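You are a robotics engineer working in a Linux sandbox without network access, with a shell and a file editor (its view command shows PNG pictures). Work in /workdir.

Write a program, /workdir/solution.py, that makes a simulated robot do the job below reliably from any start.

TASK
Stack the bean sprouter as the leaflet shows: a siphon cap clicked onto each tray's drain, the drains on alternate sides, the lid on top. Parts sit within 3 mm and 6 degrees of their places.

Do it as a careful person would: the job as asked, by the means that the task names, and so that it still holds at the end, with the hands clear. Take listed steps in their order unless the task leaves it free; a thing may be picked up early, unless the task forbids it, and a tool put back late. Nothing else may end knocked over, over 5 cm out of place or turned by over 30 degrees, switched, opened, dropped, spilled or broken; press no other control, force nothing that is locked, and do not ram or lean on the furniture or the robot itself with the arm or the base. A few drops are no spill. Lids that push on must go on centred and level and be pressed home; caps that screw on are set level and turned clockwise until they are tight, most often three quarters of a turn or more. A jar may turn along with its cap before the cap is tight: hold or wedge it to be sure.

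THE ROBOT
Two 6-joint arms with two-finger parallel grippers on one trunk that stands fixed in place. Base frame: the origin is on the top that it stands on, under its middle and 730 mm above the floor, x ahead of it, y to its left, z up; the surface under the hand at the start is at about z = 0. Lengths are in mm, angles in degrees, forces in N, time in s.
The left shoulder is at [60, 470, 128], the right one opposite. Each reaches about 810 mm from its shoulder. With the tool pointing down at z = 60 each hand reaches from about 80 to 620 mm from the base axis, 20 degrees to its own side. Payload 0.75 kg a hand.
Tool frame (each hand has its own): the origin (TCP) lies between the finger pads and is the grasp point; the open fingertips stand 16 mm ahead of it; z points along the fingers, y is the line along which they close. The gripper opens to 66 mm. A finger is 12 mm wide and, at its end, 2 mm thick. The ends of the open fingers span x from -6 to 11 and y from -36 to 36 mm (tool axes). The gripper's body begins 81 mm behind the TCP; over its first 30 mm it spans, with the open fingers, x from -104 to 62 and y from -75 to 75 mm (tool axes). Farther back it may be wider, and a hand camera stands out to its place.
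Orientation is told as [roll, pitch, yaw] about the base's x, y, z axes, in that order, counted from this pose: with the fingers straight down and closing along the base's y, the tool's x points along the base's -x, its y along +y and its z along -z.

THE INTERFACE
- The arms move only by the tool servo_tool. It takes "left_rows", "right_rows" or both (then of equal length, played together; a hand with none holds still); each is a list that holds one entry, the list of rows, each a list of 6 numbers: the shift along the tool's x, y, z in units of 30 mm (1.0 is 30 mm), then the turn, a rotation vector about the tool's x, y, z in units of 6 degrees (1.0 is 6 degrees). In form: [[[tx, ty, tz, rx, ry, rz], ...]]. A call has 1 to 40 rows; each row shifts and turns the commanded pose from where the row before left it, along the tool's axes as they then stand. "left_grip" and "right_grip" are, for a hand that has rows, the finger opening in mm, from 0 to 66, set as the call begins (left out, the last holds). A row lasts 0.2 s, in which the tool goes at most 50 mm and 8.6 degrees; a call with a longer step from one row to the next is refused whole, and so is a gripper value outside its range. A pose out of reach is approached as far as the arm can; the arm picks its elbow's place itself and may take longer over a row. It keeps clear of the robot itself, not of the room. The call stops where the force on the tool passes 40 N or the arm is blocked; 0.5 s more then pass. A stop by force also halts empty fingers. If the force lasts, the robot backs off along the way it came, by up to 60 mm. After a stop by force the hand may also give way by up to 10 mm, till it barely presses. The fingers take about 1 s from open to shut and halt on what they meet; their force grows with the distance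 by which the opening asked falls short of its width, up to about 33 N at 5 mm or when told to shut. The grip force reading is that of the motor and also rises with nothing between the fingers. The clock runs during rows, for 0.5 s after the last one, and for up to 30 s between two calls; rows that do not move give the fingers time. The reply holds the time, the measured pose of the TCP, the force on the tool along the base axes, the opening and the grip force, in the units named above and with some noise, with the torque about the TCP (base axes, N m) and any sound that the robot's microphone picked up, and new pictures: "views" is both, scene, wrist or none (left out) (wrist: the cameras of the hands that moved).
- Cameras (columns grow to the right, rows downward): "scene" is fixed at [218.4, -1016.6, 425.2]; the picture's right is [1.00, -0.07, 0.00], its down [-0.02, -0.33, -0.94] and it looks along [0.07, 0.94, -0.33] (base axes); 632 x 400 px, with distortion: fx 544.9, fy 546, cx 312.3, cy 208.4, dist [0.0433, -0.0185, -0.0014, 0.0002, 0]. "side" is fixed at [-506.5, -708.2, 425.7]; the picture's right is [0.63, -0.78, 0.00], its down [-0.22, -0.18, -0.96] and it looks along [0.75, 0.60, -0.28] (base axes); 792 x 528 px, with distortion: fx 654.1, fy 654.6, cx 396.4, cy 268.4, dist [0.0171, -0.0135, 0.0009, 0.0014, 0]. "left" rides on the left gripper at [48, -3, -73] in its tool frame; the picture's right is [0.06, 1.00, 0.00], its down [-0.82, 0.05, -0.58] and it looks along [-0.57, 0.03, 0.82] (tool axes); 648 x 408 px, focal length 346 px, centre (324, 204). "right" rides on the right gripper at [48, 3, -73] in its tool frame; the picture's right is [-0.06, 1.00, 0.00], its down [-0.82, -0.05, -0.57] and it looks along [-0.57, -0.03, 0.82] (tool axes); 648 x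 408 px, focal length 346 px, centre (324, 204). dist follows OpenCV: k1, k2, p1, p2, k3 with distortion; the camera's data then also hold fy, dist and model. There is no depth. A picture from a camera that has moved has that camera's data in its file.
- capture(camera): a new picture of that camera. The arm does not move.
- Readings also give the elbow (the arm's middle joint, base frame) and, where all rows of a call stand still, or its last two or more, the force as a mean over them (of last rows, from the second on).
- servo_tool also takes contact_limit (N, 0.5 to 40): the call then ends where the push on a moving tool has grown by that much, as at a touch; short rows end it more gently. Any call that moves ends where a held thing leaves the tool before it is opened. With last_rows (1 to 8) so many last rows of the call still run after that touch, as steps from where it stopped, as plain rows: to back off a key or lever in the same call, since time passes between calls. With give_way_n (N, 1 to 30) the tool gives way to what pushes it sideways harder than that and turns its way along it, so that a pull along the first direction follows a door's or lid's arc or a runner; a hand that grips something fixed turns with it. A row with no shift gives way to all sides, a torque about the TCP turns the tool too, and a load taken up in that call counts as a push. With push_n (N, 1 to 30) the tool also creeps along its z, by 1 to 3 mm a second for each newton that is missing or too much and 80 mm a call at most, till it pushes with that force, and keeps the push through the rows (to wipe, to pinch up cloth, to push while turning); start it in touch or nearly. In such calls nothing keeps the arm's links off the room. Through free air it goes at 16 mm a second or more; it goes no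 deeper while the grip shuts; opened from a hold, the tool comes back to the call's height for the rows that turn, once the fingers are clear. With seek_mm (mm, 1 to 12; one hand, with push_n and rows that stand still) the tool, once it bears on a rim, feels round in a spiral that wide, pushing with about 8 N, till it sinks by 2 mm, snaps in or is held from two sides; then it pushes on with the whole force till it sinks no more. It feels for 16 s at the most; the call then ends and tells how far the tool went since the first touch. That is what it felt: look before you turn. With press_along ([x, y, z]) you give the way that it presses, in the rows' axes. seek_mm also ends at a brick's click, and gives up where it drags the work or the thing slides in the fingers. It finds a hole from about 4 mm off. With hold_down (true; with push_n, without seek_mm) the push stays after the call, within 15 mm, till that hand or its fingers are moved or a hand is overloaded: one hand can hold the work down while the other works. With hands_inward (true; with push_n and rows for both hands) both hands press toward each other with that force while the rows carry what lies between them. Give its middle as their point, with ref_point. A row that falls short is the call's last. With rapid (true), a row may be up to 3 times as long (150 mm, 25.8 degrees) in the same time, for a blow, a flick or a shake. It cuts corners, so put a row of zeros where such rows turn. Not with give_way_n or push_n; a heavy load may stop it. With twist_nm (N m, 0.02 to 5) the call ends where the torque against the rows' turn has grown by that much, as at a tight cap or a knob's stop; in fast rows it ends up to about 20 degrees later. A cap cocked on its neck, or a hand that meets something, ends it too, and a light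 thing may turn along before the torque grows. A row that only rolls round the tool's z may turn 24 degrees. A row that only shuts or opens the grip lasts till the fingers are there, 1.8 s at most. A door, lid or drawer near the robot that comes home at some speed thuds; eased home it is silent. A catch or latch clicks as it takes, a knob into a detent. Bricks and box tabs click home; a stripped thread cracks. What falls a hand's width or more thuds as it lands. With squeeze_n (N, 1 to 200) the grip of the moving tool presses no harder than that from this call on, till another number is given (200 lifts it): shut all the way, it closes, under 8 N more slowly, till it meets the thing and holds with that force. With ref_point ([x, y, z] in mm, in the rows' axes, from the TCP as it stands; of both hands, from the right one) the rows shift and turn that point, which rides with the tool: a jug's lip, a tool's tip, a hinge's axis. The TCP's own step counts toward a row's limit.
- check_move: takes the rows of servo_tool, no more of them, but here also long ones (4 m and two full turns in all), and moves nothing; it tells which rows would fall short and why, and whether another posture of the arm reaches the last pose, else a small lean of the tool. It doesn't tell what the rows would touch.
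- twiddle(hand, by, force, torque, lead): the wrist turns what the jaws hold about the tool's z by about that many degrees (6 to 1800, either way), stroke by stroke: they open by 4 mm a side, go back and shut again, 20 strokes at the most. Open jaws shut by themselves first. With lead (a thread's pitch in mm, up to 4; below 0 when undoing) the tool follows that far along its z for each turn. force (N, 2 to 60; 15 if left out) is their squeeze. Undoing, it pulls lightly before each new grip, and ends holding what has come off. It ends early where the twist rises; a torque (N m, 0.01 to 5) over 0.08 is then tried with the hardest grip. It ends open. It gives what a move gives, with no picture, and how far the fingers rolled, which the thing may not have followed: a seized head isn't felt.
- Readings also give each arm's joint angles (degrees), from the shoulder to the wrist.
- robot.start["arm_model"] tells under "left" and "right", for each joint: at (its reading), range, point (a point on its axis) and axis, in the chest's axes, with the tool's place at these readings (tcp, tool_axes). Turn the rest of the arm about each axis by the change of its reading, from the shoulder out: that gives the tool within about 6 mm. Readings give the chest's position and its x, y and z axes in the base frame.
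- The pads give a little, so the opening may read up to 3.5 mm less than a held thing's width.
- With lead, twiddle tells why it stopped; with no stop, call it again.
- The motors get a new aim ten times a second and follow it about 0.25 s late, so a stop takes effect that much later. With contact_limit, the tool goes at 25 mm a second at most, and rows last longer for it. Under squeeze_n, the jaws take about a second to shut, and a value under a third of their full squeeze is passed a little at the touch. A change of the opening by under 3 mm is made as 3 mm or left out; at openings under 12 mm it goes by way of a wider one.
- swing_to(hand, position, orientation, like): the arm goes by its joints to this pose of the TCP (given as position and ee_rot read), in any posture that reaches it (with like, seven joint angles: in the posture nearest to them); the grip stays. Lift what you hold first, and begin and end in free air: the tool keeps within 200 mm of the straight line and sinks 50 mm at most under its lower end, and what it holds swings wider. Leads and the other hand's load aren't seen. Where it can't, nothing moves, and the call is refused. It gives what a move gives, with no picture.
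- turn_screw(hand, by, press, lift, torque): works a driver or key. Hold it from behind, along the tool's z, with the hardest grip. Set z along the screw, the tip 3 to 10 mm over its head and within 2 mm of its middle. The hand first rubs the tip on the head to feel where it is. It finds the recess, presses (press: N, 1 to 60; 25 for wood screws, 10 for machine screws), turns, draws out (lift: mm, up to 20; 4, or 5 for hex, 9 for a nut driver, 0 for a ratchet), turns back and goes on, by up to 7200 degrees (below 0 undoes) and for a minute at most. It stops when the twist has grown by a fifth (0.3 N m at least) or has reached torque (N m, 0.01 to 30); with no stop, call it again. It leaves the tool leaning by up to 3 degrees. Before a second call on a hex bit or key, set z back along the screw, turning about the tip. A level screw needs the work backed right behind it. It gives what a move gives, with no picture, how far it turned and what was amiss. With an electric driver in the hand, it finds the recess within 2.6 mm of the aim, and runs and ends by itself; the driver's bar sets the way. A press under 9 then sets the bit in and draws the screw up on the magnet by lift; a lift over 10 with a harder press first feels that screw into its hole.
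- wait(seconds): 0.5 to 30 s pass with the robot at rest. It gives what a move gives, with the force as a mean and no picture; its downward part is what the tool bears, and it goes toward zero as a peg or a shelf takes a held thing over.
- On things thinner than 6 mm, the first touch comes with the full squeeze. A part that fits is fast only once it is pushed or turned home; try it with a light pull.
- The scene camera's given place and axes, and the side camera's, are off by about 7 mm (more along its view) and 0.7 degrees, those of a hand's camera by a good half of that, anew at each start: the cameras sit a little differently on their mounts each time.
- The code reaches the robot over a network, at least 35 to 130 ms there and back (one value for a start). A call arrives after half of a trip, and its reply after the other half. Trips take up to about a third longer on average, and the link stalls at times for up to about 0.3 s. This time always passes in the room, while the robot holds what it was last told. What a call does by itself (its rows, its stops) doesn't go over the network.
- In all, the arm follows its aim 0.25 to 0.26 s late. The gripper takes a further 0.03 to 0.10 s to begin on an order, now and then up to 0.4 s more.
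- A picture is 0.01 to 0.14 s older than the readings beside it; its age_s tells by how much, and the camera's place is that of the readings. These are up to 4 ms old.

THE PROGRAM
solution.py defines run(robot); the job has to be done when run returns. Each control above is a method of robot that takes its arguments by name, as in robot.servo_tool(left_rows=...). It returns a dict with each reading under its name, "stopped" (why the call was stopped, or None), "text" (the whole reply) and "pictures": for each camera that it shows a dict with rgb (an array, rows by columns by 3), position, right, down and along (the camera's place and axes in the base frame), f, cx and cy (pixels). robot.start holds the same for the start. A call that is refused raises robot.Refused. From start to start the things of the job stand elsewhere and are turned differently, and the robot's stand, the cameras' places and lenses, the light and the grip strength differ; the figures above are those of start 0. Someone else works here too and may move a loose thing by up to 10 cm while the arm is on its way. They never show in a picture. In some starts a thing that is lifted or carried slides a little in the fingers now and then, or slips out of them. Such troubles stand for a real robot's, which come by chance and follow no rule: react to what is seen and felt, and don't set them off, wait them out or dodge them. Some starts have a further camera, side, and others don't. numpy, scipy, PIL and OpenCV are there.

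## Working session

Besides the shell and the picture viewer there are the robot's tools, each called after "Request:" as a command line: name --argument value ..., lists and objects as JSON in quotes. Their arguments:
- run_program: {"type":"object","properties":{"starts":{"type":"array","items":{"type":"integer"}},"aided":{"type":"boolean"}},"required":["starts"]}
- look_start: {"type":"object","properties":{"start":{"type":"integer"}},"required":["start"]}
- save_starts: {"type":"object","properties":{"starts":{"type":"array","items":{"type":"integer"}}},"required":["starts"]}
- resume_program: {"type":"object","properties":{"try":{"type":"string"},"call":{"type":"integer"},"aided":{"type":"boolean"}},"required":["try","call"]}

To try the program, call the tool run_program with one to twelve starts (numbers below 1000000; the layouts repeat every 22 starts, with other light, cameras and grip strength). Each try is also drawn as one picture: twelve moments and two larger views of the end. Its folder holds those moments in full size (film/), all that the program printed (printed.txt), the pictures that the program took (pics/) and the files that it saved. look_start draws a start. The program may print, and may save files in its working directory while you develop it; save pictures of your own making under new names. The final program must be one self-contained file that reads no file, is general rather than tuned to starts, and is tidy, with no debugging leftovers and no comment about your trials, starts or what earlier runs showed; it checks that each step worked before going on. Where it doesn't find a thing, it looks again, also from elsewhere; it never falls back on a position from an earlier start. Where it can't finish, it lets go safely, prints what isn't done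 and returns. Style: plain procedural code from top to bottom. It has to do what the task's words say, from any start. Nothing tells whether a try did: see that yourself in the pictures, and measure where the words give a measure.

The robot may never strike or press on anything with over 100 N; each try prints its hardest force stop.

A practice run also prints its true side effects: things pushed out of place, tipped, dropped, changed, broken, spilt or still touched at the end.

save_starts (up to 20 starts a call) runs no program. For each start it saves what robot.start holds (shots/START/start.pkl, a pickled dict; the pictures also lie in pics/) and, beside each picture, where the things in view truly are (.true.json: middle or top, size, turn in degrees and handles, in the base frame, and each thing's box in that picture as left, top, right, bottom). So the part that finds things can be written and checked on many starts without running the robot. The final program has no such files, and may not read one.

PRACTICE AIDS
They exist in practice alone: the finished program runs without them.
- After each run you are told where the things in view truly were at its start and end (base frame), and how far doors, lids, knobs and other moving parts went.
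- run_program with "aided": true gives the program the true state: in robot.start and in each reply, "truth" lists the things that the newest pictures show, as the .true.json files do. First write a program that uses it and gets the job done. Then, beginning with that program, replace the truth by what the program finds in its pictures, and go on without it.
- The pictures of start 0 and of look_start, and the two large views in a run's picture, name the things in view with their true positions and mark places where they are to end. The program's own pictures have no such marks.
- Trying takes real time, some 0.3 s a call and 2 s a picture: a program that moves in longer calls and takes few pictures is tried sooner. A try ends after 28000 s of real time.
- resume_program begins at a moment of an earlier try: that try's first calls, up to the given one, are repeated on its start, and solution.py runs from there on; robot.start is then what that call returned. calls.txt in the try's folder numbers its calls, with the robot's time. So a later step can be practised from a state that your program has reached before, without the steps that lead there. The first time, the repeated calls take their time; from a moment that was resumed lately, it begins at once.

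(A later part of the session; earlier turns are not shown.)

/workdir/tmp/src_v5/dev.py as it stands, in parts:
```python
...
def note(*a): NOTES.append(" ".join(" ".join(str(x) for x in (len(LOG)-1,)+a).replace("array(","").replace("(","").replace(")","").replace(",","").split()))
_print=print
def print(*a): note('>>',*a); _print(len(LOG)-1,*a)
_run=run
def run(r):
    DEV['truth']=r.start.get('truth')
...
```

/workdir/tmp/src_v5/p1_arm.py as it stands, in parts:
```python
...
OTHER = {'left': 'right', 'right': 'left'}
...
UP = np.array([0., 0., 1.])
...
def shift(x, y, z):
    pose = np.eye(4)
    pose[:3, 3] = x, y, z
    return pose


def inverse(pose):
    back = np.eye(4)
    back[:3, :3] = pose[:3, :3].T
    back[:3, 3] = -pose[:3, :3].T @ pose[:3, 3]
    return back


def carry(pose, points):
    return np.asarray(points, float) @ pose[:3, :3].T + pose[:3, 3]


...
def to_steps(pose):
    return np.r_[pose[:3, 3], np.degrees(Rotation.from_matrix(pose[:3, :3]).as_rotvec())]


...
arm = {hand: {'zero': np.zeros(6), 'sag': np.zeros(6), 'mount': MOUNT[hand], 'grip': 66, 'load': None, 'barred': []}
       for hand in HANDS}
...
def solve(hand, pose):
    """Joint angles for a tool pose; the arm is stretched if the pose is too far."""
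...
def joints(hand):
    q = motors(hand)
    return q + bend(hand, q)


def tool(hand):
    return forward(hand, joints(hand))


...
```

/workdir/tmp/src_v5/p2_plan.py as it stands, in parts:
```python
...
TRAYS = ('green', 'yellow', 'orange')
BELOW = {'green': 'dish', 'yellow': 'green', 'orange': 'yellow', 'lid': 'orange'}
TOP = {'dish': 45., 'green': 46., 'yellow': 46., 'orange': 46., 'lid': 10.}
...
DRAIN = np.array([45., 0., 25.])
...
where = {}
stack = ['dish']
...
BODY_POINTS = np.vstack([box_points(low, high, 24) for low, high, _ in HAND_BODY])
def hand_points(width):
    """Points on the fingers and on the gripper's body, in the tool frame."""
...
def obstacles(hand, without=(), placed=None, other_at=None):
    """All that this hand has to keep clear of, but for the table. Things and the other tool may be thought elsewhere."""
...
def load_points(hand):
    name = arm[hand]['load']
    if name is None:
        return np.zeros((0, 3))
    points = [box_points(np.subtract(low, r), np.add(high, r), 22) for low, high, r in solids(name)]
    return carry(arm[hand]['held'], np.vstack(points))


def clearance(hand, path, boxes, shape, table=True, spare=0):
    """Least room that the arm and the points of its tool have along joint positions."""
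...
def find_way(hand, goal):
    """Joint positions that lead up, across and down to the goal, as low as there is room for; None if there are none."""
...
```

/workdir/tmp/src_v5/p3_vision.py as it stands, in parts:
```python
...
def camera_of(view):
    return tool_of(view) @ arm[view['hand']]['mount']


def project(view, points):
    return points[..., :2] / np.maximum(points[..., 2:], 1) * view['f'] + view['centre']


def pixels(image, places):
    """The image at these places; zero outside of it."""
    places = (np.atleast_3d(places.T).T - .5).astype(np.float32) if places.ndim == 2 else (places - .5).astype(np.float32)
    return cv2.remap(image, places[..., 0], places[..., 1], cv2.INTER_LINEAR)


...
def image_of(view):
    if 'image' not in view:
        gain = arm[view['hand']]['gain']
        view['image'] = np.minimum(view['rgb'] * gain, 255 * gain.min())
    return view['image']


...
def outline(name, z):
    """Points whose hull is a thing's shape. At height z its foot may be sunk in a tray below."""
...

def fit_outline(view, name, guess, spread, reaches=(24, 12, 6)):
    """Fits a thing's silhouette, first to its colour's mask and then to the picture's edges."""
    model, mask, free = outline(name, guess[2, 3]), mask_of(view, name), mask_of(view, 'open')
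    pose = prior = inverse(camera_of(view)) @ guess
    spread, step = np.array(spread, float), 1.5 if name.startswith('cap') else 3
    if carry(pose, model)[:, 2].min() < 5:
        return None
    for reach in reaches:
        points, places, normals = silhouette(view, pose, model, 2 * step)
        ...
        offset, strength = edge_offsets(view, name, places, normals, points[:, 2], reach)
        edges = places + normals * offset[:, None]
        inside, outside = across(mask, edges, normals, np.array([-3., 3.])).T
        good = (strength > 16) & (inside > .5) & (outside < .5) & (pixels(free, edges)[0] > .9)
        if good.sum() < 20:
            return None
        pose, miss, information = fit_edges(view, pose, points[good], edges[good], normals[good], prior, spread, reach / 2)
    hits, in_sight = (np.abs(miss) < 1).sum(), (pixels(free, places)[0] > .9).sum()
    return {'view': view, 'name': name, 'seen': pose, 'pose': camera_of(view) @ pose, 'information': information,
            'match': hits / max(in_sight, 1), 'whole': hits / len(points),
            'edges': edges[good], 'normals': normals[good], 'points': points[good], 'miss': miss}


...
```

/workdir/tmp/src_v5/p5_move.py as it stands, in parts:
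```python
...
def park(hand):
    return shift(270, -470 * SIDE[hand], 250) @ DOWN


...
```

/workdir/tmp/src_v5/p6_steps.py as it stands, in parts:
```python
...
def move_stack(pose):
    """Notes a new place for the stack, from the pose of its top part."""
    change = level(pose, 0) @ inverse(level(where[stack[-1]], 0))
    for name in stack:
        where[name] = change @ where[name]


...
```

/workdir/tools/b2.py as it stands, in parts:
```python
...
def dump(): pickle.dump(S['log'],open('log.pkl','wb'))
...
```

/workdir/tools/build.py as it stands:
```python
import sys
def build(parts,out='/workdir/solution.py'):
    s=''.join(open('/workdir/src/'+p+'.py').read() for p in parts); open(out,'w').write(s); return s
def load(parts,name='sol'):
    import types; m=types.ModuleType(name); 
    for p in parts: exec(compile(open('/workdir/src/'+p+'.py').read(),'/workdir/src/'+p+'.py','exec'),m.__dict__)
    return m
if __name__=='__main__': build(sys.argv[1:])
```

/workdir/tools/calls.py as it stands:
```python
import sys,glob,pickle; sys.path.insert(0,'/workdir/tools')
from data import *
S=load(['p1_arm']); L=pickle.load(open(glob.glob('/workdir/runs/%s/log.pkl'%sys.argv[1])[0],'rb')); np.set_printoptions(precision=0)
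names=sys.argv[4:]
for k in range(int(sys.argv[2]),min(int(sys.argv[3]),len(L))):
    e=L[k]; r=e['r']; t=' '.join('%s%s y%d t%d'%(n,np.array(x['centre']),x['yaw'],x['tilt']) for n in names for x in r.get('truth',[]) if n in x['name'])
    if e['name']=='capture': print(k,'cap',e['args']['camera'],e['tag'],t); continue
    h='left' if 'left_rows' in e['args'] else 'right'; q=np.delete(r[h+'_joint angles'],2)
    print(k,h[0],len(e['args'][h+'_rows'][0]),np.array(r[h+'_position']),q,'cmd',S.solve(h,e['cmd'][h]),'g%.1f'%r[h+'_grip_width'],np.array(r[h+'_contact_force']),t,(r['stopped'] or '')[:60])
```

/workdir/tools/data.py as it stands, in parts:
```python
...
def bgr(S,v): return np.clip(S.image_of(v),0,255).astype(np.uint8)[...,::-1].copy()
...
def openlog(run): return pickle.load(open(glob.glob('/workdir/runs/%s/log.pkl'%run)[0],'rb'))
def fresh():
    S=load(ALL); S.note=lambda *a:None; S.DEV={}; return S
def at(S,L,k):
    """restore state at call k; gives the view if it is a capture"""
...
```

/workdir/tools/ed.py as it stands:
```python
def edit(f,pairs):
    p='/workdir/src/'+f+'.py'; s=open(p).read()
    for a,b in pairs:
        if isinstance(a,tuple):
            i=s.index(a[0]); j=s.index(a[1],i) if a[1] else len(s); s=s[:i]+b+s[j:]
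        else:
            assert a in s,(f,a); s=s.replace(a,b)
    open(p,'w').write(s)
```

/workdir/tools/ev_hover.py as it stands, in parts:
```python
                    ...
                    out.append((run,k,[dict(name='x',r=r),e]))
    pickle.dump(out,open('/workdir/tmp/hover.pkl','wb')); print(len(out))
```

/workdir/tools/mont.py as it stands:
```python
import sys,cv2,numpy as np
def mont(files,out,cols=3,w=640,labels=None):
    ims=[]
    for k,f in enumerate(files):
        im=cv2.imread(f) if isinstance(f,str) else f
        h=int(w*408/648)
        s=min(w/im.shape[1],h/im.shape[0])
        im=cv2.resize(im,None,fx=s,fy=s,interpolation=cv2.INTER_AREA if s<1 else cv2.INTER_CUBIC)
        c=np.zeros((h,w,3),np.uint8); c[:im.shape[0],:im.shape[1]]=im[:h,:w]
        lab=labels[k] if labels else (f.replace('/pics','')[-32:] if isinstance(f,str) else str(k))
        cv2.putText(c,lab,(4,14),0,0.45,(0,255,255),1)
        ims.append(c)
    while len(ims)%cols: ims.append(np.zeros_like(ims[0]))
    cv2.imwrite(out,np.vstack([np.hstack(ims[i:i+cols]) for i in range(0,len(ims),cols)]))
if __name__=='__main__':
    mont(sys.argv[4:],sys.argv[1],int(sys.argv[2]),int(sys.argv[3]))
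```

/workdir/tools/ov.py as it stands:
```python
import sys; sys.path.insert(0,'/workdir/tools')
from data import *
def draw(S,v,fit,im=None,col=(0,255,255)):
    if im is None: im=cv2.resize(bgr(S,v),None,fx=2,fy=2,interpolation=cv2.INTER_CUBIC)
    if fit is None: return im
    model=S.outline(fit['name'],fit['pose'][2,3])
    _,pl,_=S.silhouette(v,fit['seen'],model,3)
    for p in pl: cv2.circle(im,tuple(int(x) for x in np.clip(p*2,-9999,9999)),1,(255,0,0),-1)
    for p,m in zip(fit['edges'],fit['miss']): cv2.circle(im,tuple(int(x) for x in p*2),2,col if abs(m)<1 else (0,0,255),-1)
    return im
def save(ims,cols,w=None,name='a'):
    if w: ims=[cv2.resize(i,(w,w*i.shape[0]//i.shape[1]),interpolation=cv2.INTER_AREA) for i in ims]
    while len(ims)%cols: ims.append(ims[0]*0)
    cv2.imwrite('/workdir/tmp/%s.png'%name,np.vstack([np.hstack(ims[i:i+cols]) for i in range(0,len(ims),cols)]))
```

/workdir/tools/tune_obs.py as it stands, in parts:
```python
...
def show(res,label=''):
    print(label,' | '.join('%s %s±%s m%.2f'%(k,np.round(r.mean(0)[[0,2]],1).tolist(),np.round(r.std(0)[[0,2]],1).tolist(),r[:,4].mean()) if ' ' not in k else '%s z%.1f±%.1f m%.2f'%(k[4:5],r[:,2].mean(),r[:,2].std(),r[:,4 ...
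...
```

View /workdir/tmp/a.png

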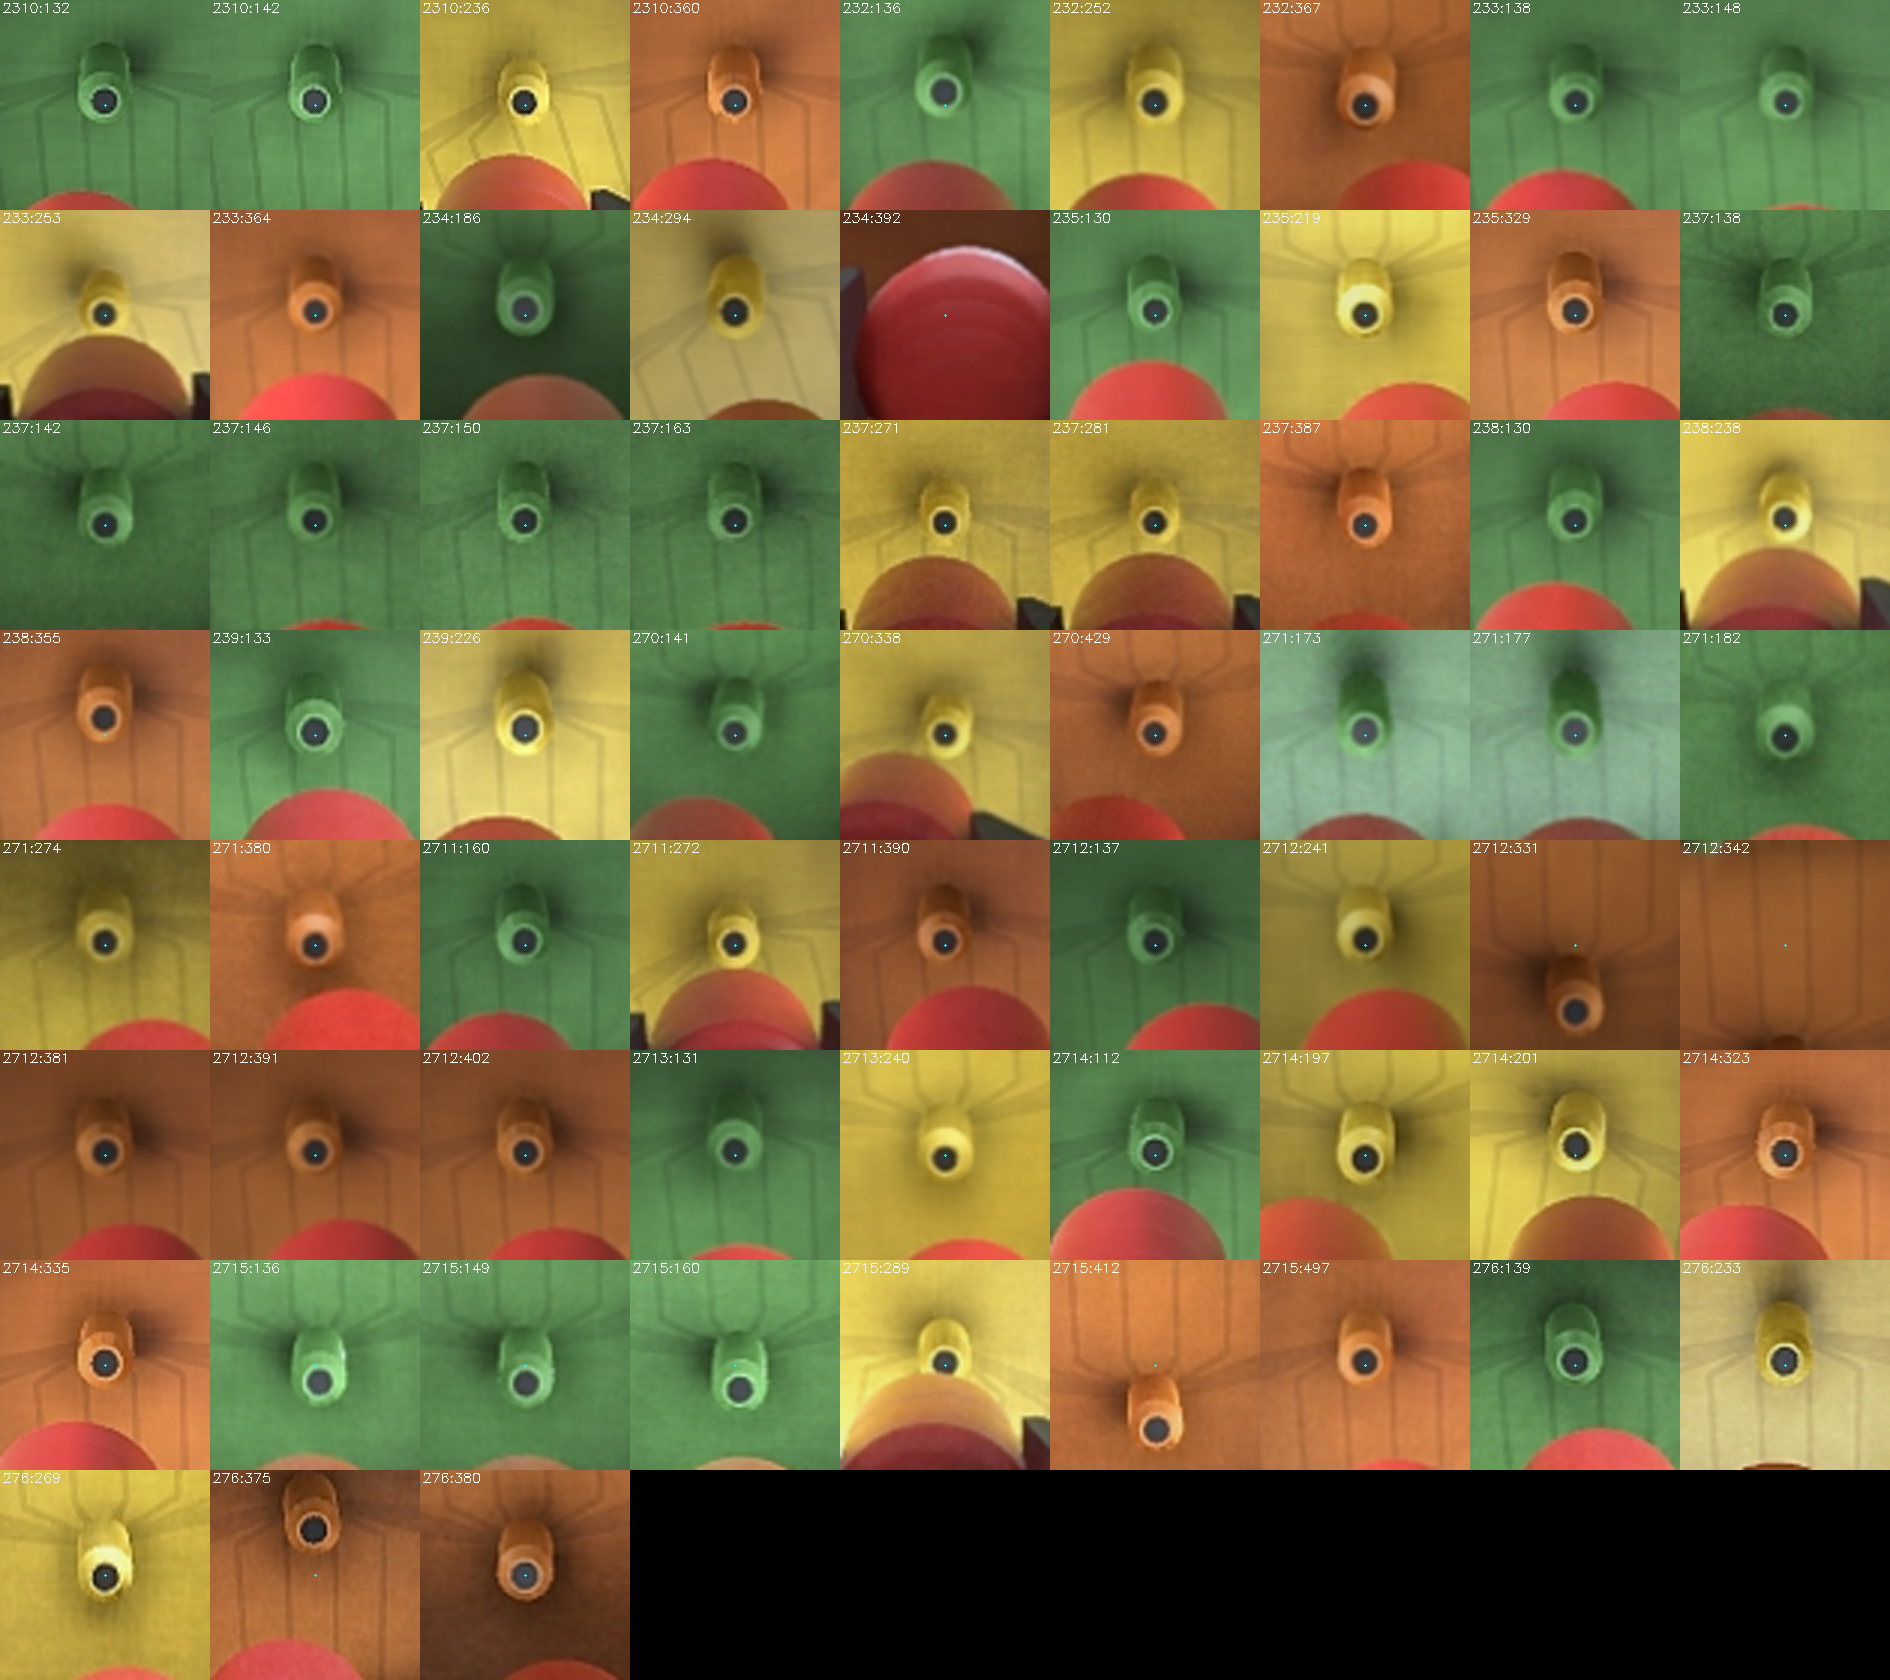

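```bash
cd /workdir && export OMP_NUM_THREADS=1 && cat > tmp/e1.py <<'EOF'
import sys; sys.path.insert(0,'/workdir/tools')
from ed import edit
edit('p3_vision',[
('''def mask_of(view, kind):''','''def hide(view, mask, points):
    """Clears the mask where points that are given in the tool frame block the view."""
    seen = carry(inverse(arm[view['hand']]['mount']), points)
    hull = cv2.convexHull(project(view, seen[seen[:, 2] > 8]).astype(np.int32))
    cv2.fillConvexPoly(mask, hull, 0)
    cv2.polylines(mask, [hull], True, 0, 9)


def mask_of(view, kind):'''),
('''        points = carry(inverse(arm[view['hand']]['mount']), hand_points(view['width'])[:-len(BODY_POINTS)])
        for finger in np.split(points, 2):
            hull = cv2.convexHull(project(view, finger[finger[:, 2] > 8]).astype(np.int32))
            cv2.fillConvexPoly(mask, hull, 0)
            cv2.polylines(mask, [hull], True, 0, 9)
''','''        for finger in np.split(hand_points(view['width'])[:-len(BODY_POINTS)], 2):
            hide(view, mask, finger)
'''),
('''# ---------------------------------------------------------------- the table from above''','''def hole_offset(view, pose):
    """How far the grey hole of a tray's drain lies from where this pose has it; None if it does not show."""
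    steps = np.stack(np.meshgrid(np.arange(-24, 24, .25), np.arange(-12, 12, .25), [0.]), -1)[:, :, 0]
    patch = pixels(image_of(view), project(view, carry(inverse(camera_of(view)) @ pose, DRAIN - UP + steps)))
    colour = cv2.GaussianBlur(np.ptp(patch, axis=2), (0, 0), 1)
    radius = np.hypot(*np.mgrid[-4:4.1:.25, -4:4.1:.25])
    around = cv2.erode(colour, (np.abs(radius - 3.6) < .3).astype(np.uint8), borderValue=0)
    within = cv2.blur(colour, (9, 9))
    score = (around - within) / (around + within + 10)
    near = np.linalg.norm(steps - steps.reshape(-1, 3)[score.argmax()], axis=2) < 3.4
    weight = near * np.maximum(np.median(colour[near]) / 2 + np.percentile(colour[near], 80) / 4 - colour, 0)
    DEV['score'] = score.max(), score[~near].max()
    return np.average(steps.reshape(-1, 3), 0, weight.ravel() + 1e-9) if score.max() > .15 else None


# ---------------------------------------------------------------- the table from above'''),
])
EOF
python3 tmp/e1.py; cat > tmp/t4.py <<'EOF'
import sys; sys.path.insert(0,'/workdir/tools')
from ov import *
S=fresh(); ims=[]; O=[]
for run,k,L in pickle.load(open('/workdir/tmp/hover.pkl','rb')):
    kind,tray=L[1]['tag'].split()
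    v=at(S,L,1)
    if kind=='hover' and S.arm['right']['load']: S.hide(v,S.mask_of(v,'open'),S.load_points('right'))
    fit=S.fit_outline(v,tray,S.where[tray],(8, 8, 2, .5, .5, 3), (40, 20, 10, 6))
    if fit is None: print(run,k,kind,'no fit'); continue
    o=S.hole_offset(v,fit['pose']); print(run,k,kind,tray,'%.2f'%fit['match'],S.to_steps(S.inverse(S.where[tray])@fit['pose'])[:3].round(1),o,np.array(S.DEV['score']))
    if kind!='hover': continue
    if o is not None: O.append(o)
    p=S.project(v,S.carry(fit['seen'],S.DRAIN-S.UP+(0 if o is None else o))); im=bgr(S,v)
    c=cv2.getRectSubPix(im,(30,30),tuple(float(x) for x in p-.5)); c=cv2.resize(c,None,fx=4,fy=4,interpolation=cv2.INTER_CUBIC); cv2.circle(c,(60,60),1,(255,255,0),-1)
    cv2.putText(c,'%s:%d'%(run[1:3]+run[9:],k),(2,12),0,.45,(255,255,255),1); ims.append(c)
print(np.median(O,0))
save(ims,12)
EOF
python3 tmp/t4.py > tmp/o.txt; grep hover tmp/o.txt | cut -c1-130 | awk '{$3="";print}' ; tail -1 tmp/o.txt; grep press tmp/o.txt | grep -v None
```

```text
023_start10 132  green 0.72 [-0.5 0.2 1. ] [ 0.26 -0.02 0. ] [0.57 0.09]
023_start10 142  green 0.63 [0.2 0.3 0.9] [ 0.32 -0.03 0. ] [0.51 0.05]
023_start10 236  yellow 0.86 [-1.3 0.6 0.6] [0.18 0.07 0. ] [0.77 0. ]
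023_start10 360  orange 0.80 [-0.5 -0.4 0.8] [ 0.24 -0.03 0. ] [0.76 0.03]
023_start2 136  green 0.56 [-1.3 -0.8 1.6] [ 1.5 -0.06 0. ] [0.51 0.09]
023_start2 252  yellow 0.98 [-0.1 0.5 2.5] [0.04 0.13 0. ] [0.71 0.04]
023_start2 367  orange 0.96 [ 2. -3.3 1.6] [ 0.36 -0.1 0. ] [0.7 0. ]
023_start3 138  green 0.82 [-0.3 -1. 0.6] [ 0.03 -0.22 0. ] [0.49 0.09]
023_start3 148  green 0.96 [0.6 0.3 0.7] [ 0.02 -0.28 0. ] [0.49 0.08]
023_start3 253  yellow 0.89 [-1.7 2.7 0.8] [-0.05 0.16 0. ] [0.68 0.04]
023_start3 364  orange 0.85 [ 0.7 -0.7 1.1] [ 0.13 -0.12 0. ] [0.69 0.09]
023_start4 186  green 0.99 [ 0. -2.6 0.8] [-0.45 -0.01 0. ] [0.49 0. ]
023_start4 294  yellow 0.97 [0.3 3.1 0.6] [0.17 0.04 0. ] [0.73 0.06]
023_start4 392  orange 0.98 [-0.5 -0.3 0.6] None [-0. -0.]
023_start5 130  green 0.75 [ 0.8 -2.1 1.3] [ 0.22 -0.09 0. ] [0.53 0.1 ]
023_start5 219  yellow 0.98 [-0.5 -1.2 1.3] [0.27 0. 0. ] [0.56 0.01]
023_start5 329  orange 0.90 [-0.1 -2.3 1.6] [ 0.15 -0.08 0. ] [0.73 0.09]
023_start7 138  green 0.91 [-0.7 -2.1 1.6] [ 0.38 -0.04 0. ] [0.54 0.05]
023_start7 142  green 0.91 [-0.7 -2.2 1.5] [ 0.38 -0.02 0. ] [0.56 0.08]
023_start7 146  green 0.61 [-0.4 -1.2 1.1] [ 0.25 -0.04 0. ] [0.56 0.1 ]
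023_start7 150  green 0.63 [-0.6 -1.5 1.1] [ 0.25 -0.07 0. ] [0.55 0.09]
023_start7 163  green 0.62 [ 0. -0.2 1.1] [ 0.23 -0.04 0. ] [0.52 0.09]
023_start7 271  yellow 0.83 [-2.1 -0.2 1.4] [0.1 0.04 0. ] [0.74 0. ]
023_start7 281  yellow 0.81 [-0.3 0.8 1.5] [0.16 0.07 0. ] [0.73 0.02]
023_start7 387  orange 0.99 [1.1 0.5 1.4] [ 0.47 -0.07 0. ] [0.73 0.08]
023_start8 130  green 0.87 [ 0.2 -1.5 1.1] [0.22 0. 0. ] [0.5 0.07]
023_start8 238  yellow 0.85 [-1.2 -0.8 1. ] [0.8 0.03 0. ] [0.59 0.02]
023_start8 355  orange 0.50 [ 0.2 -0.9 0.5] [2.13 0.02 0. ] [0.69 0.11]
023_start9 133  green 0.90 [-0.8 0.3 1. ] [0.03 0. 0. ] [0.54 0.02]
023_start9 226  yellow 0.99 [ 0.6 -0.7 1.4] [ 0.51 -0.08 0. ] [0.77 0.04]
027_start0 141  green 0.94 [ 2.4 -0.3 0.4] [ 0.05 -0.15 0. ] [0.54 0.1 ]
027_start0 338  yellow 0.98 [-0.1 -0.1 1.3] [-0.05 0.1 0. ] [0.63 0.02]
027_start0 429  orange 0.96 [ 1.2 -0.2 0.5] [ 0.11 -0.13 0. ] [0.65 0.12]
027_start1 173  green 0.97 [-1.1 0.3 2.1] [ 0.21 -0.07 0. ] [0.47 0.05]
027_start1 177  green 0.98 [-1.2 0.5 2. ] [ 0.18 -0.04 0. ] [0.47 0.09]
027_start1 182  green 0.97 [-1.4 -0.4 2.1] [0.82 0.02 0. ] [ 0.5 -0.01]
027_start1 274  yellow 1.00 [-1.3 -0.2 1.5] [0.04 0.01 0. ] [0.67 0.01]
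027_start1 380  orange 1.00 [-0. -0.2 2.3] [ 0.53 -0.03 0. ] [0.63 0.01]
027_start11 160  green 0.63 [ 0.1 -1.7 1.1] [ 0.15 -0.02 0. ] [0.52 0.09]
027_start11 272  yellow 0.99 [-2. 3. 1.] [0.05 0.11 0. ] [0.69 0.02]
027_start11 390  orange 0.97 [-1.1 -0.6 1.1] [ 0.16 -0.04 0. ] [0.7 0.08]
027_start12 137  green 0.87 [-0.1 1.1 0.6] [ 0.09 -0.11 0. ] [0.46 0.08]
027_start12 241  yellow 1.00 [0. 0.4 1.2] [-0.4 0.16 0. ] [0.66 0.02]
027_start12 331  orange 0.96 [-0.7 -0.8 1.1] [ 0.97 -0.05 0. ] [0.7 0.07]
027_start12 342  orange 0.97 [-0. -0.1 1. ] [ 9.16 -0.07 0. ] [0.69 0.08]
027_start12 381  orange 0.82 [-0.4 0.6 1.2] [ 0.06 -0.14 0. ] [0.69 0.1 ]
027_start12 391  orange 0.82 [-0.2 -0.1 1.3] [ 0.08 -0.12 0. ] [0.69 0.12]
027_start12 402  orange 0.80 [-0.1 -0.3 0.8] [-0.01 -0.15 0. ] [0.69 0.08]
027_start13 131  green 0.75 [-0.5 0.6 2.3] [0.15 0.05 0. ] [0.52 0.02]
027_start13 240  yellow 1.00 [-0.3 -0.9 2.6] [ 0.92 -0.1 0. ] [0.67 0.03]
027_start14 112  green 0.87 [-1.4 -1. 0.9] [ 0.05 -0.02 0. ] [0.57 0.08]
027_start14 197  yellow 1.00 [0.2 0.3 0.7] [ 0.9 -0. 0. ] [0.75 0.08]
027_start14 201  yellow 0.76 [0.2 1.2 0.2] [ 1. -0. 0.] [0.72 0.03]
027_start14 323  orange 0.87 [ 0.5 -0.5 0.9] [-0.03 -0. 0. ] [0.77 0.12]
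027_start14 335  orange 0.92 [0.3 0.1 0.9] [-0.03 -0.04 0. ] [0.76 0.12]
027_start15 136  green 0.47 [-2. -1.4 -0.4] [2.87 0.56 0. ] [0.58 0.11]
027_start15 149  green 0.63 [-0.2 0.2 0.8] [ 2.96 -0.04 0. ] [0.55 0.09]
027_start15 160  green 0.47 [-0.7 -0.3 -0.5] [4.01 0.52 0. ] [0.59 0.12]
027_start15 289  yellow 0.92 [-1.5 0.9 0.9] [ 0.17 -0. 0. ] [0.74 0. ]
027_start15 412  orange 0.94 [ 0.3 -1.1 0.9] [2.27 0.07 0. ] [0.74 0.08]
027_start15 497  orange 0.94 [-0.3 0.6 1.2] [ 0.16 -0.02 0. ] [0.75 0.09]
027_start6 139  green 0.86 [-0.4 -1. 1.2] [ 0.24 -0.02 0. ] [0.59 0. ]
027_start6 233  yellow 1.00 [1.2 1. 1.4] [ 0.29 -0.02 0. ] [0.76 0.04]
027_start6 269  yellow 0.99 [-0.3 -0.7 1.1] [ 0.71 -0.02 0. ] [ 0.67 -0. ]
027_start6 375  orange 0.74 [-7.2 -3.4 1.3] [ 6.22 -0.02 0. ] [0.76 0. ]
027_start6 380  orange 0.94 [-1. -4.3 1.4] [ 0.49 -0.02 0. ] [ 0.67 -0. ]
[ 0.22 -0.02  0.  ]
027_start12 355 press orange 1.00 [21.6  0.4  1.1] [ 0.07 -0.03  0.  ] [0.67 0.11]
027_start12 361 press orange 0.83 [ 2.  -0.  -0.1] [-0.73 -0.61  0.  ] [0.27 0.01]
027_start12 363 press orange 0.93 [ 0.9  0.5 -0.5] [ 0.14 -0.32  0.  ] [0.22 0.05]
027_start12 366 press orange 0.98 [-0.6  0.9  0.9] [ 0.08 -0.2   0.  ] [0.61 0.09]
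027_start12 369 press orange 0.76 [-0.1  0.2  0.8] [-0.08 -0.21  0.  ] [0.71 0.01]
027_start15 427 press orange 0.99 [10.7 -0.4  1. ] [ 0.14 -0.09  0.  ] [0.74 0.01]
027_start15 431 press orange 0.98 [-0.3  2.5  0.1] [ 0.12 -0.29  0.  ] [0.25 0.  ]
027_start15 433 press orange 0.92 [-0.2  0.5  0.3] [-0.23 -0.16  0.  ] [0.37 0.02]
027_start15 435 press orange 0.77 [-0.3  2.  -0.3] [ 0.05 -0.41  0.  ] [0.24 0.03]
027_start15 438 press orange 0.85 [0.  0.2 1.2] [-0.16  0.18  0.  ] [0.65 0.01]
027_start15 441 press orange 1.00 [0.  0.4 1. ] [-0.37 -0.67  0.  ] [0.52 0.  ]
027_start15 445 press orange 0.98 [-0.5  2.1  0.3] [ 0.43 -0.48  0.  ] [0.25 0.02]
027_start15 447 press orange 0.90 [0.  0.7 0.4] [-0.03 -0.24  0.  ] [0.28 0.01]
027_start15 452 press orange 0.87 [0.6 2.6 2. ] [ 0.83 -1.28  0.  ] [0.49 0.  ]
027_start15 455 press orange 0.97 [-0.5  1.8  0.2] [ 0.5  -0.13  0.  ] [0.19 0.04]
027_start15 457 press orange 0.88 [0.3 0.5 0.4] [-0.47 -0.29  0.  ] [0.44 0.02]
027_start15 462 press orange 0.94 [-0.5  1.3  1.1] [0.54 0.03 0.  ] [0.5  0.03]
027_start15 465 press orange 0.98 [-0.3  2.   0.3] [ 0.17 -0.21  0.  ] [0.28 0.04]
027_start15 467 press orange 0.86 [0.2 0.5 0.4] [-0.26 -0.01  0.  ] [0.33 0.01]
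027_start15 469 press orange 0.94 [-0.3  2.1  0.2] [-0.05 -0.45  0.  ] [0.18 0.02]
027_start15 472 press orange 0.85 [-0.4  1.   0.7] [0.33 0.19 0.  ] [0.37 0.14]
027_start15 475 press orange 0.97 [-0.5  2.1 -0.1] [ 0.44 -0.06  0.  ] [0.23 0.03]
027_start15 477 press orange 0.86 [0.1 0.6 0.3] [-0.37 -0.15  0.  ] [0.3  0.02]
027_start15 479 press orange 0.98 [-0.2  2.4  0.2] [-0.05 -0.59  0.  ] [0.18 0.02]
027_start15 482 press orange 0.96 [-0.3  1.1  0.8] [0.2  0.01 0.  ] [0.58 0.03]
027_start15 486 press orange 0.98 [-0.1  0.1  1. ] [ 0.51 -0.06  0.  ] [0.66 0.  ]
```

```bash
cd /workdir && export OMP_NUM_THREADS=1 && cat > tmp/e1.py <<'EOF'
import sys; sys.path.insert(0,'/workdir/tools')
from ed import edit
edit('p3_vision',[
("""    DEV['score'] = score.max(), score[~near].max()
""",""),("if score.max() > .15 else None","if score.max() > .3 else None")])
edit('p6_steps',[
('''    fit = fit_outline(view, tray, where[tray], (8, 8, 2, .5, .5, 3), (40, 20, 10, 6))
''','''    if arm[view['hand']]['load']:
        hide(view, mask_of(view, 'open'), load_points(view['hand']))
    fit = fit_outline(view, tray, where[tray], (8, 8, 2, .5, .5, 3), (40, 20, 10, 6))
'''),
('''    move_stack(fit['pose'])
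    return carry(fit['pose'], DRAIN)
''','''    offset = hole_offset(view, fit['pose'])
    note('  hole', offset)
    pose = fit['pose'] if offset is None else fit['pose'] @ shift(*offset)
    move_stack(pose)
    return carry(pose, DRAIN)
''')])
EOF
python3 tmp/e1.py
cat > tools/ev_cache.py <<'EOF'
import sys; sys.path.insert(0,'/workdir/tools')
from data import *
import os
# caches the pictures that go with notes of the given kinds: ev_cache.py out kinds(comma) runs...
out=[]; kinds=sys.argv[2].split(',')
for pat in sys.argv[3:]:
    for d in sorted(glob.glob('/workdir/runs/'+pat)):
        run=os.path.basename(d); L=openlog(run); step=''
        lines=open(d+'/notes.txt').read().split('\n') if os.path.exists(d+'/notes.txt') else open(d+'/printed.txt').read().split('\n')
        for l in lines:
            w=l.split()
            if len(w)<2 or not w[0].isdigit(): continue
            if w[1]=='==': step=' '.join(w[2:])
            kind='abovecap' if w[1:3]==['above','cap'] else w[1]
            k=int(w[0])
            if kind in kinds and L[k]['name']=='capture':
                j=k
                while L[j]['name']=='capture': j-=1
                out.append((run,k,kind,step,[dict(name='x',r={a:b for a,b in L[j]['r'].items() if a!='pictures'}),L[k]]))
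pickle.dump(out,open('/workdir/tmp/%s.pkl'%sys.argv[1],'wb')); print(len(out))
EOF
python3 tools/ev_cache.py boxes look,above,ref,part '027_*' '023_*'; ls runs/023_start2
```

```text
605
calls.txt
film
film.png
log.pkl
notes.txt
pics
printed.txt
solution.py
```

```bash
cd /workdir && export OMP_NUM_THREADS=1 && cat > tmp/t5.py <<'EOF'
import sys; sys.path.insert(0,'/workdir/tools')
from ov import *
S=fresh()
def over(v,name,fit):
    model=S.outline(name,fit['pose'][2,3]); hull=cv2.convexHull(S.project(v,S.carry(fit['seen'],model)).astype(np.int32))
    free=S.mask_of(v,'open'); ins=cv2.fillConvexPoly(np.zeros(free.shape,np.uint8),hull,1)
    d=cv2.distanceTransform(1-ins,cv2.DIST_L2,3); di=cv2.distanceTransform(ins,cv2.DIST_L2,3)
    band=(d>4)&(d<24)&(free>0); ib=(di>4)&(di<24)&(free>0)
    return S.mask_of(v,name)[band].mean(), S.mask_of(v,'table')[ib].mean()
R=[]
rng=np.random.default_rng(0)
for run,k,kind,step,L in pickle.load(open('/workdir/tmp/boxes.pkl','rb')):
    v=at(S,L,1); name=[n for n in ('green','yellow','orange','lid') if n in step][0]
    if kind=='look': g=S.where[name]; a=((15,15,.3,.5,.5,8),(45,24,12,6))
    elif kind=='above': g=S.where[name]; a=((8,8,2,1,1,4),(20,10,6))
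    elif kind=='ref': name=S.BELOW[name]; g=S.where[name]; a=((8,8,3,.15,.15,5),(24,12,6))
    else:
        if name=='lid': continue
        h=S.OTHER[v['hand']]; g=S.tool(h)@S.arm[h]['held'] if S.arm[h]['load'] else S.where[name]; a=((6,6,6,3,3,3),(40,24,12,6))
    for off in ((0,0),(rng.choice([-1,1])*rng.uniform(20,70),0),(0,rng.choice([-1,1])*rng.uniform(20,50))):
        fit=S.fit_outline(v,name,g@S.shift(*off,0),*a)
        if off==(0,0): ref=fit
        if fit is None or ref is None: continue
        R.append((run,k,kind,name,off!=(0,0),np.linalg.norm((fit['pose']-ref['pose'])[:3,3]),fit['match'],*over(v,name,fit),np.linalg.norm((fit['pose']-g@S.shift(*off,0))[:3,3])))
pickle.dump(R,open('/workdir/tmp/R.pkl','wb'))
for kind in ('look','above','ref','part'):
  for white in (0,1):
    G=[r for r in R if r[2]==kind and not r[4] and (r[3] in('dish','lid'))==white]; B=[r for r in R if r[2]==kind and r[5]>6 and (r[3] in('dish','lid'))==white]
    if not G: continue
    print(kind,'white' if white else 'tray',len(G),len(B))
    for i,n in ((6,'match'),(7,'out'),(8,'table')):
        print('  ',n,'good',np.percentile([r[i] for r in G],[0,2,10,50,90,98,100]),'bad',np.percentile([r[i] for r in B],[0,10,50,90,100]) if B else '')
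    print('   worst good',[(r[0][1:3]+r[0][9:],r[1],r[3],'%.2f %.2f %.2f'%r[6:9]) for r in sorted(G,key=lambda r:r[6]-r[7]-r[8])[:6]])
    print('   best bad',[(r[0][1:3]+r[0][9:],r[1],r[3],'%.0f %.2f %.2f %.2f'%r[5:9]) for r in sorted(B,key=lambda r:-r[6]+2*r[7]+2*r[8])[:6]])
EOF
time python3 tmp/t5.py
```

```text
look tray 57 76
   match good [0.69 0.71 0.81 0.97 1.   1.   1.  ] bad [0.09 0.23 0.38 0.52 0.67]
   out good [0. 0. 0. 0. 0. 0. 0.] bad [0.12 0.14 0.23 0.34 0.39]
   table good [0. 0. 0. 0. 0. 0. 0.] bad [0.   0.13 0.26 0.35 0.4 ]
   worst good [('2711', 48, 'green', '0.69 0.00 0.00'), ('2310', 48, 'green', '0.71 0.00 0.00'), ('234', 73, 'green', '0.72 0.00 0.00'), ('234', 48, 'green', '0.74 0.00 0.00'), ('276', 48, 'green', '0.78 0.00 0.00'), ('270', 224, 'yellow', '0.80 0.00 0.00')]
   best bad [('238', 155, 'yellow', '47 0.67 0.16 0.00'), ('239', 48, 'green', '68 0.57 0.16 0.03'), ('270', 75, 'green', '55 0.60 0.14 0.09'), ('270', 48, 'green', '35 0.66 0.21 0.07'), ('270', 165, 'yellow', '45 0.61 0.15 0.11'), ('2714', 232, 'orange', '64 0.37 0.12 0.04')]
look white 14 11
   match good [0.8  0.82 0.9  1.   1.   1.   1.01] bad [0.24 0.34 0.42 0.46 0.66]
   out good [0.   0.   0.   0.   0.   0.01 0.02] bad [0.21 0.22 0.24 0.35 0.39]
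   table good [0. 0. 0. 0. 0. 0. 0.] bad [0.   0.19 0.3  0.34 0.37]
   worst good [('2310', 389, 'lid', '0.80 0.00 0.00'), ('237', 409, 'lid', '0.86 0.00 0.00'), ('235', 352, 'lid', '1.00 0.02 0.00'), ('2715', 524, 'lid', '0.98 0.00 0.00'), ('270', 454, 'lid', '0.99 0.00 0.00'), ('234', 418, 'lid', '0.99 0.00 0.00')]
   best bad [('235', 352, 'lid', '52 0.66 0.30 0.00'), ('233', 387, 'lid', '37 0.45 0.22 0.27'), ('2714', 356, 'lid', '60 0.44 0.25 0.25'), ('2711', 414, 'lid', '41 0.46 0.22 0.30'), ('234', 418, 'lid', '74 0.34 0.30 0.19'), ('2310', 389, 'lid', '47 0.38 0.21 0.29')]
above tray 56 109
   match good [0.53 0.64 0.8  0.96 1.   1.   1.01] bad [0.15 0.2  0.28 0.65 0.79]
   out good [0.   0.   0.   0.   0.   0.02 0.25] bad [0.   0.   0.26 0.51 0.66]
   table good [0.   0.   0.   0.   0.   0.   0.05] bad [0.   0.   0.04 0.5  0.57]
   worst good [('270', 168, 'yellow', '0.64 0.25 0.05'), ('270', 369, 'orange', '0.53 0.01 0.00'), ('238', 52, 'green', '0.66 0.00 0.00'), ('232', 51, 'green', '0.70 0.00 0.00'), ('238', 277, 'orange', '0.72 0.00 0.00'), ('235', 51, 'green', '0.79 0.00 0.00')]
   best bad [('270', 168, 'yellow', '50 0.79 0.01 0.00'), ('237', 309, 'orange', '48 0.75 0.11 0.00'), ('2711', 51, 'green', '42 0.77 0.18 0.00'), ('239', 291, 'orange', '58 0.65 0.19 0.00'), ('271', 214, 'yellow', '27 0.75 0.26 0.00'), ('2713', 268, 'orange', '58 0.58 0.18 0.00')]
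above white 14 28
   match good [0.98 0.98 0.99 1.   1.   1.01 1.01] bad [0.21 0.24 0.31 0.61 0.73]
   out good [0. 0. 0. 0. 0. 0. 0.] bad [0.   0.   0.39 0.46 0.47]
   table good [0. 0. 0. 0. 0. 0. 0.] bad [0.   0.   0.31 0.37 0.39]
   worst good [('2715', 527, 'lid', '0.98 0.00 0.00'), ('233', 390, 'lid', '0.99 0.00 0.00'), ('2711', 417, 'lid', '0.99 0.00 0.00'), ('232', 396, 'lid', '1.00 0.00 0.00'), ('270', 457, 'lid', '1.00 0.00 0.00'), ('2712', 428, 'lid', '1.00 0.00 0.00')]
   best bad [('232', 396, 'lid', '24 0.60 0.00 0.34'), ('237', 412, 'lid', '36 0.57 0.00 0.34'), ('2310', 392, 'lid', '24 0.66 0.39 0.00'), ('2712', 428, 'lid', '23 0.56 0.00 0.34'), ('234', 421, 'lid', '18 0.73 0.46 0.00'), ('271', 409, 'lid', '43 0.53 0.00 0.37')]
ref tray 49 82
   match good [0.49 0.62 0.82 0.94 0.99 1.   1.  ] bad [0.08 0.2  0.32 0.45 0.52]
   out good [0.   0.   0.   0.   0.02 0.03 0.03] bad [0.09 0.15 0.21 0.3  0.35]
   table good [0. 0. 0. 0. 0. 0. 0.] bad [0.   0.08 0.24 0.37 0.53]
   worst good [('2712', 436, 'orange', '0.49 0.00 0.00'), ('276', 417, 'orange', '0.62 0.00 0.00'), ('238', 394, 'orange', '0.70 0.01 0.00'), ('235', 363, 'orange', '0.75 0.00 0.00'), ('271', 418, 'orange', '0.79 0.02 0.00'), ('232', 406, 'orange', '0.83 0.03 0.00')]
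   best bad [('2714', 366, 'orange', '21 0.44 0.09 0.08'), ('2712', 436, 'orange', '39 0.30 0.14 0.00'), ('237', 420, 'orange', '18 0.39 0.16 0.04'), ('2714', 366, 'orange', '24 0.33 0.16 0.03'), ('2715', 328, 'yellow', '26 0.51 0.21 0.08'), ('270', 377, 'yellow', '39 0.49 0.16 0.11')]
ref white 16 20
   match good [0.7  0.73 0.84 0.98 1.   1.   1.  ] bad [0.19 0.28 0.34 0.42 0.46]
   out good [0.   0.   0.   0.02 0.08 0.14 0.17] bad [0.13 0.19 0.23 0.31 0.46]
   table good [0. 0. 0. 0. 0. 0. 0.] bad [0.1  0.17 0.33 0.43 0.45]
   worst good [('237', 59, 'dish', '0.78 0.17 0.00'), ('238', 61, 'dish', '0.70 0.05 0.00'), ('233', 59, 'dish', '0.93 0.08 0.00'), ('276', 61, 'dish', '0.96 0.07 0.00'), ('2714', 60, 'dish', '0.94 0.04 0.00'), ('235', 60, 'dish', '0.91 0.00 0.00')]
   best bad [('2713', 59, 'dish', '39 0.19 0.23 0.10'), ('2310', 60, 'dish', '57 0.39 0.27 0.17'), ('2713', 59, 'dish', '41 0.46 0.24 0.25'), ('2711', 61, 'dish', '30 0.34 0.13 0.37'), ('232', 59, 'dish', '42 0.43 0.21 0.34'), ('2714', 60, 'dish', '28 0.33 0.15 0.36')]
part tray 293 417
   match good [0.34 0.39 0.74 0.89 0.96 1.   1.01] bad [0.09 0.18 0.33 0.46 0.95]
   out good [0.   0.   0.   0.   0.03 0.17 0.21] bad [0.   0.11 0.22 0.35 0.5 ]
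   table good [0.   0.   0.   0.   0.   0.21 0.25] bad [0.   0.   0.16 0.3  0.44]
   worst good [('270', 178, 'yellow', '0.34 0.14 0.25'), ('270', 188, 'yellow', '0.36 0.18 0.22'), ('270', 195, 'yellow', '0.37 0.18 0.22'), ('270', 200, 'yellow', '0.37 0.17 0.21'), ('270', 186, 'yellow', '0.38 0.18 0.22'), ('270', 191, 'yellow', '0.39 0.16 0.22')]
   best bad [('270', 182, 'yellow', '46 0.95 0.01 0.00'), ('270', 186, 'yellow', '49 0.95 0.01 0.00'), ('270', 188, 'yellow', '49 0.93 0.01 0.00'), ('2713', 61, 'green', '7 0.85 0.00 0.00'), ('239', 270, 'orange', '9 0.80 0.00 0.01'), ('239', 265, 'orange', '13 0.78 0.00 0.01')]
real	0m23.696s
user	0m21.987s
sys	0m1.700s
```

```bash
cd /workdir && export OMP_NUM_THREADS=1 && cat > tmp/e1.py <<'EOF'
import sys; sys.path.insert(0,'/workdir/tools')
from ed import edit
edit('p3_vision',[
('''def fit_outline(view, name, guess, spread, reaches=(24, 12, 6)):''','''def stray(view, name, places):
    """The share of a silhouette that has the thing's colour just outside of it or bare table just inside."""
    free = mask_of(view, 'open')
    inside = cv2.fillConvexPoly(np.zeros(free.shape, np.uint8), cv2.convexHull(places.astype(np.int32)), 1)
    share = 0
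    for side, kind, weight in ((inside, 'table', 1), (1 - inside, name, 1 if name in TRAYS else .3)):
        band = (np.abs(cv2.distanceTransform(side, cv2.DIST_L2, 3) - 14) < 10) * free
        share += weight * (band * mask_of(view, kind)).sum() / (band.sum() + 1)
    return share


def fit_outline(view, name, guess, spread, reaches=(24, 12, 6)):'''),
('''    return {'view': view, 'name': name, 'seen': pose,''','''    if name in TOP and hits < .85 * in_sight and stray(view, name, places) > .07:
        return None
    return {'view': view, 'name': name, 'seen': pose,''')])
EOF
python3 tmp/e1.py; sed -n 113,125p runs/027_start11/notes.txt; tail -8 runs/027_start13/notes.txt; cat > tmp/t6.py <<'EOF'
import sys; sys.path.insert(0,'/workdir/tools')
from ov import *
S=fresh(); L=openlog('027_start11'); at(S,L,464)
for h in S.HANDS:
    print(h,S.joints(h),S.tool(h)[:3,3],S.arm[h]['grip'],S.arm[h]['load'])
    boxes=S.obstacles(h); shape=S.hand_points(66)
    print(' room',S.clearance(h,[S.joints(h)],boxes,shape),S.clearance(h,[S.solve(h,S.park(h))],boxes,shape), S.find_way(h,S.park(h)) is not None)
print({n:p[:3,3].round() for n,p in S.where.items()})
EOF
python3 tmp/t6.py; python3 tools/calls.py 027_start11 460 470
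```

```text
441 base [None None] T[195. 37.] -1:1 -1:2 -1:2 -2:1 z174
443 part [ 1.5 1. -0.7 -0.4 -0.2 -0.2] 0.85 'gap 0.8'
461 base [None None] T[195. 37.] -1:1 -2:2 -3:2 -2:3 z174
461 part [-0.5 0.5 -1.7 -0.5 -0.1 0.2] 0.72 'gap -0.4'
461 off [0.5 0.3 1.4]
464 part [-0.5 0.1 -1.4 -0.4 -0.1 0.1] 1.0 'gap -0.5'
464 == clear the hands
464 >> Trying again: the left hand has no free way.
464 >> Trying again: the left hand has no free way.
464 >> Trying again: the left hand has no free way.
467 >> The sprouter is stacked.
278 part [-2.2 -4.1 29.4 -0.8 1.1 -0.6] 0.86 'gap 31.5'
282 part [-1.7 -2.8 12.5 -0.2 0.1 -0.1] 0.91 'gap 12.8'
284 part [-0.3 0.1 12.7 0.7 -0.3 0.1] 0.92 'gap 13.8'
286 part [-0. 0.2 2. -0.8 -0.1 0.2] 0.89 'gap 2.8'
289 part [-1.9 -1.7 0.2 -0.2 0.1 0.3] 0.86 'gap 1.6'
292 part [-2. -2. -0.5 -0.8 0.2 0.1] 0.91 'gap 1.8'
292 == click a cap into the orange tray
295 >> Giving up: no loose cap is within reach. Not done: click a cap into the orange tray; put the lid on; clear the hands.
left [-106.45   -5.06   78.91   26.86   98.84  -70.36] [ 49.04 118.2  337.92] 66.0 None
 room 32.35801145885128 33.674999999999955 True
right [76.77 29.45 47.91 -1.89 92.3   6.2 ] [187.2   42.39 229.28] 40.0 None
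 room 32.370858537795066 99.0 True
{'green': array([188.,  41.,  39.]), 'yellow': array([188.,  41.,  79.]), 'orange': array([188.,  41., 119.]), 'dish': array([188.,  41.,   0.]), 'lid': array([188.,  41., 161.]), 'leaflet': array([536., -56.,   0.]), 'rack': array([ 168., -284.,    0.])}
460 r 5 [185.  57. 191.] [79. 28. 58. -5. 80.  8.] cmd [78. 29. 56. -5. 81.  8.] g26.3 [ -3. -20.  -8.]  
461 cap left set lid 
462 r 5 [185.  58. 192.] [79. 28. 58. -5. 79.  8.] cmd [78. 29. 56. -5. 81.  8.] g40.3 [ -2. -15.  -5.]  
463 r 10 [185.  57. 232.] [79. 30. 48. -5. 88.  7.] cmd [78. 31. 45. -5. 90.  7.] g40.3 [ -5. -25. -12.]  
464 cap left after lid 
465 l 40 [274. 470. 252.] [ -3. -29. 113.   3.  94.   0.] cmd [  2. -29. 113.  -3.  94.  -1.] g66.1 [11. -1.  9.]  
466 r 31 [ 290. -475.  250.] [  0. -26. 111.  -2.  92.  -1.] cmd [  2. -28. 111.  -3.  93.   1.] g40.3 [12.  1.  7.]  
467 r 5 [ 290. -475.  250.] [  0. -26. 112.  -2.  92.  -1.] cmd [  2. -28. 111.  -3.  93.   1.] g66.1 [10.  0.  3.]  
```

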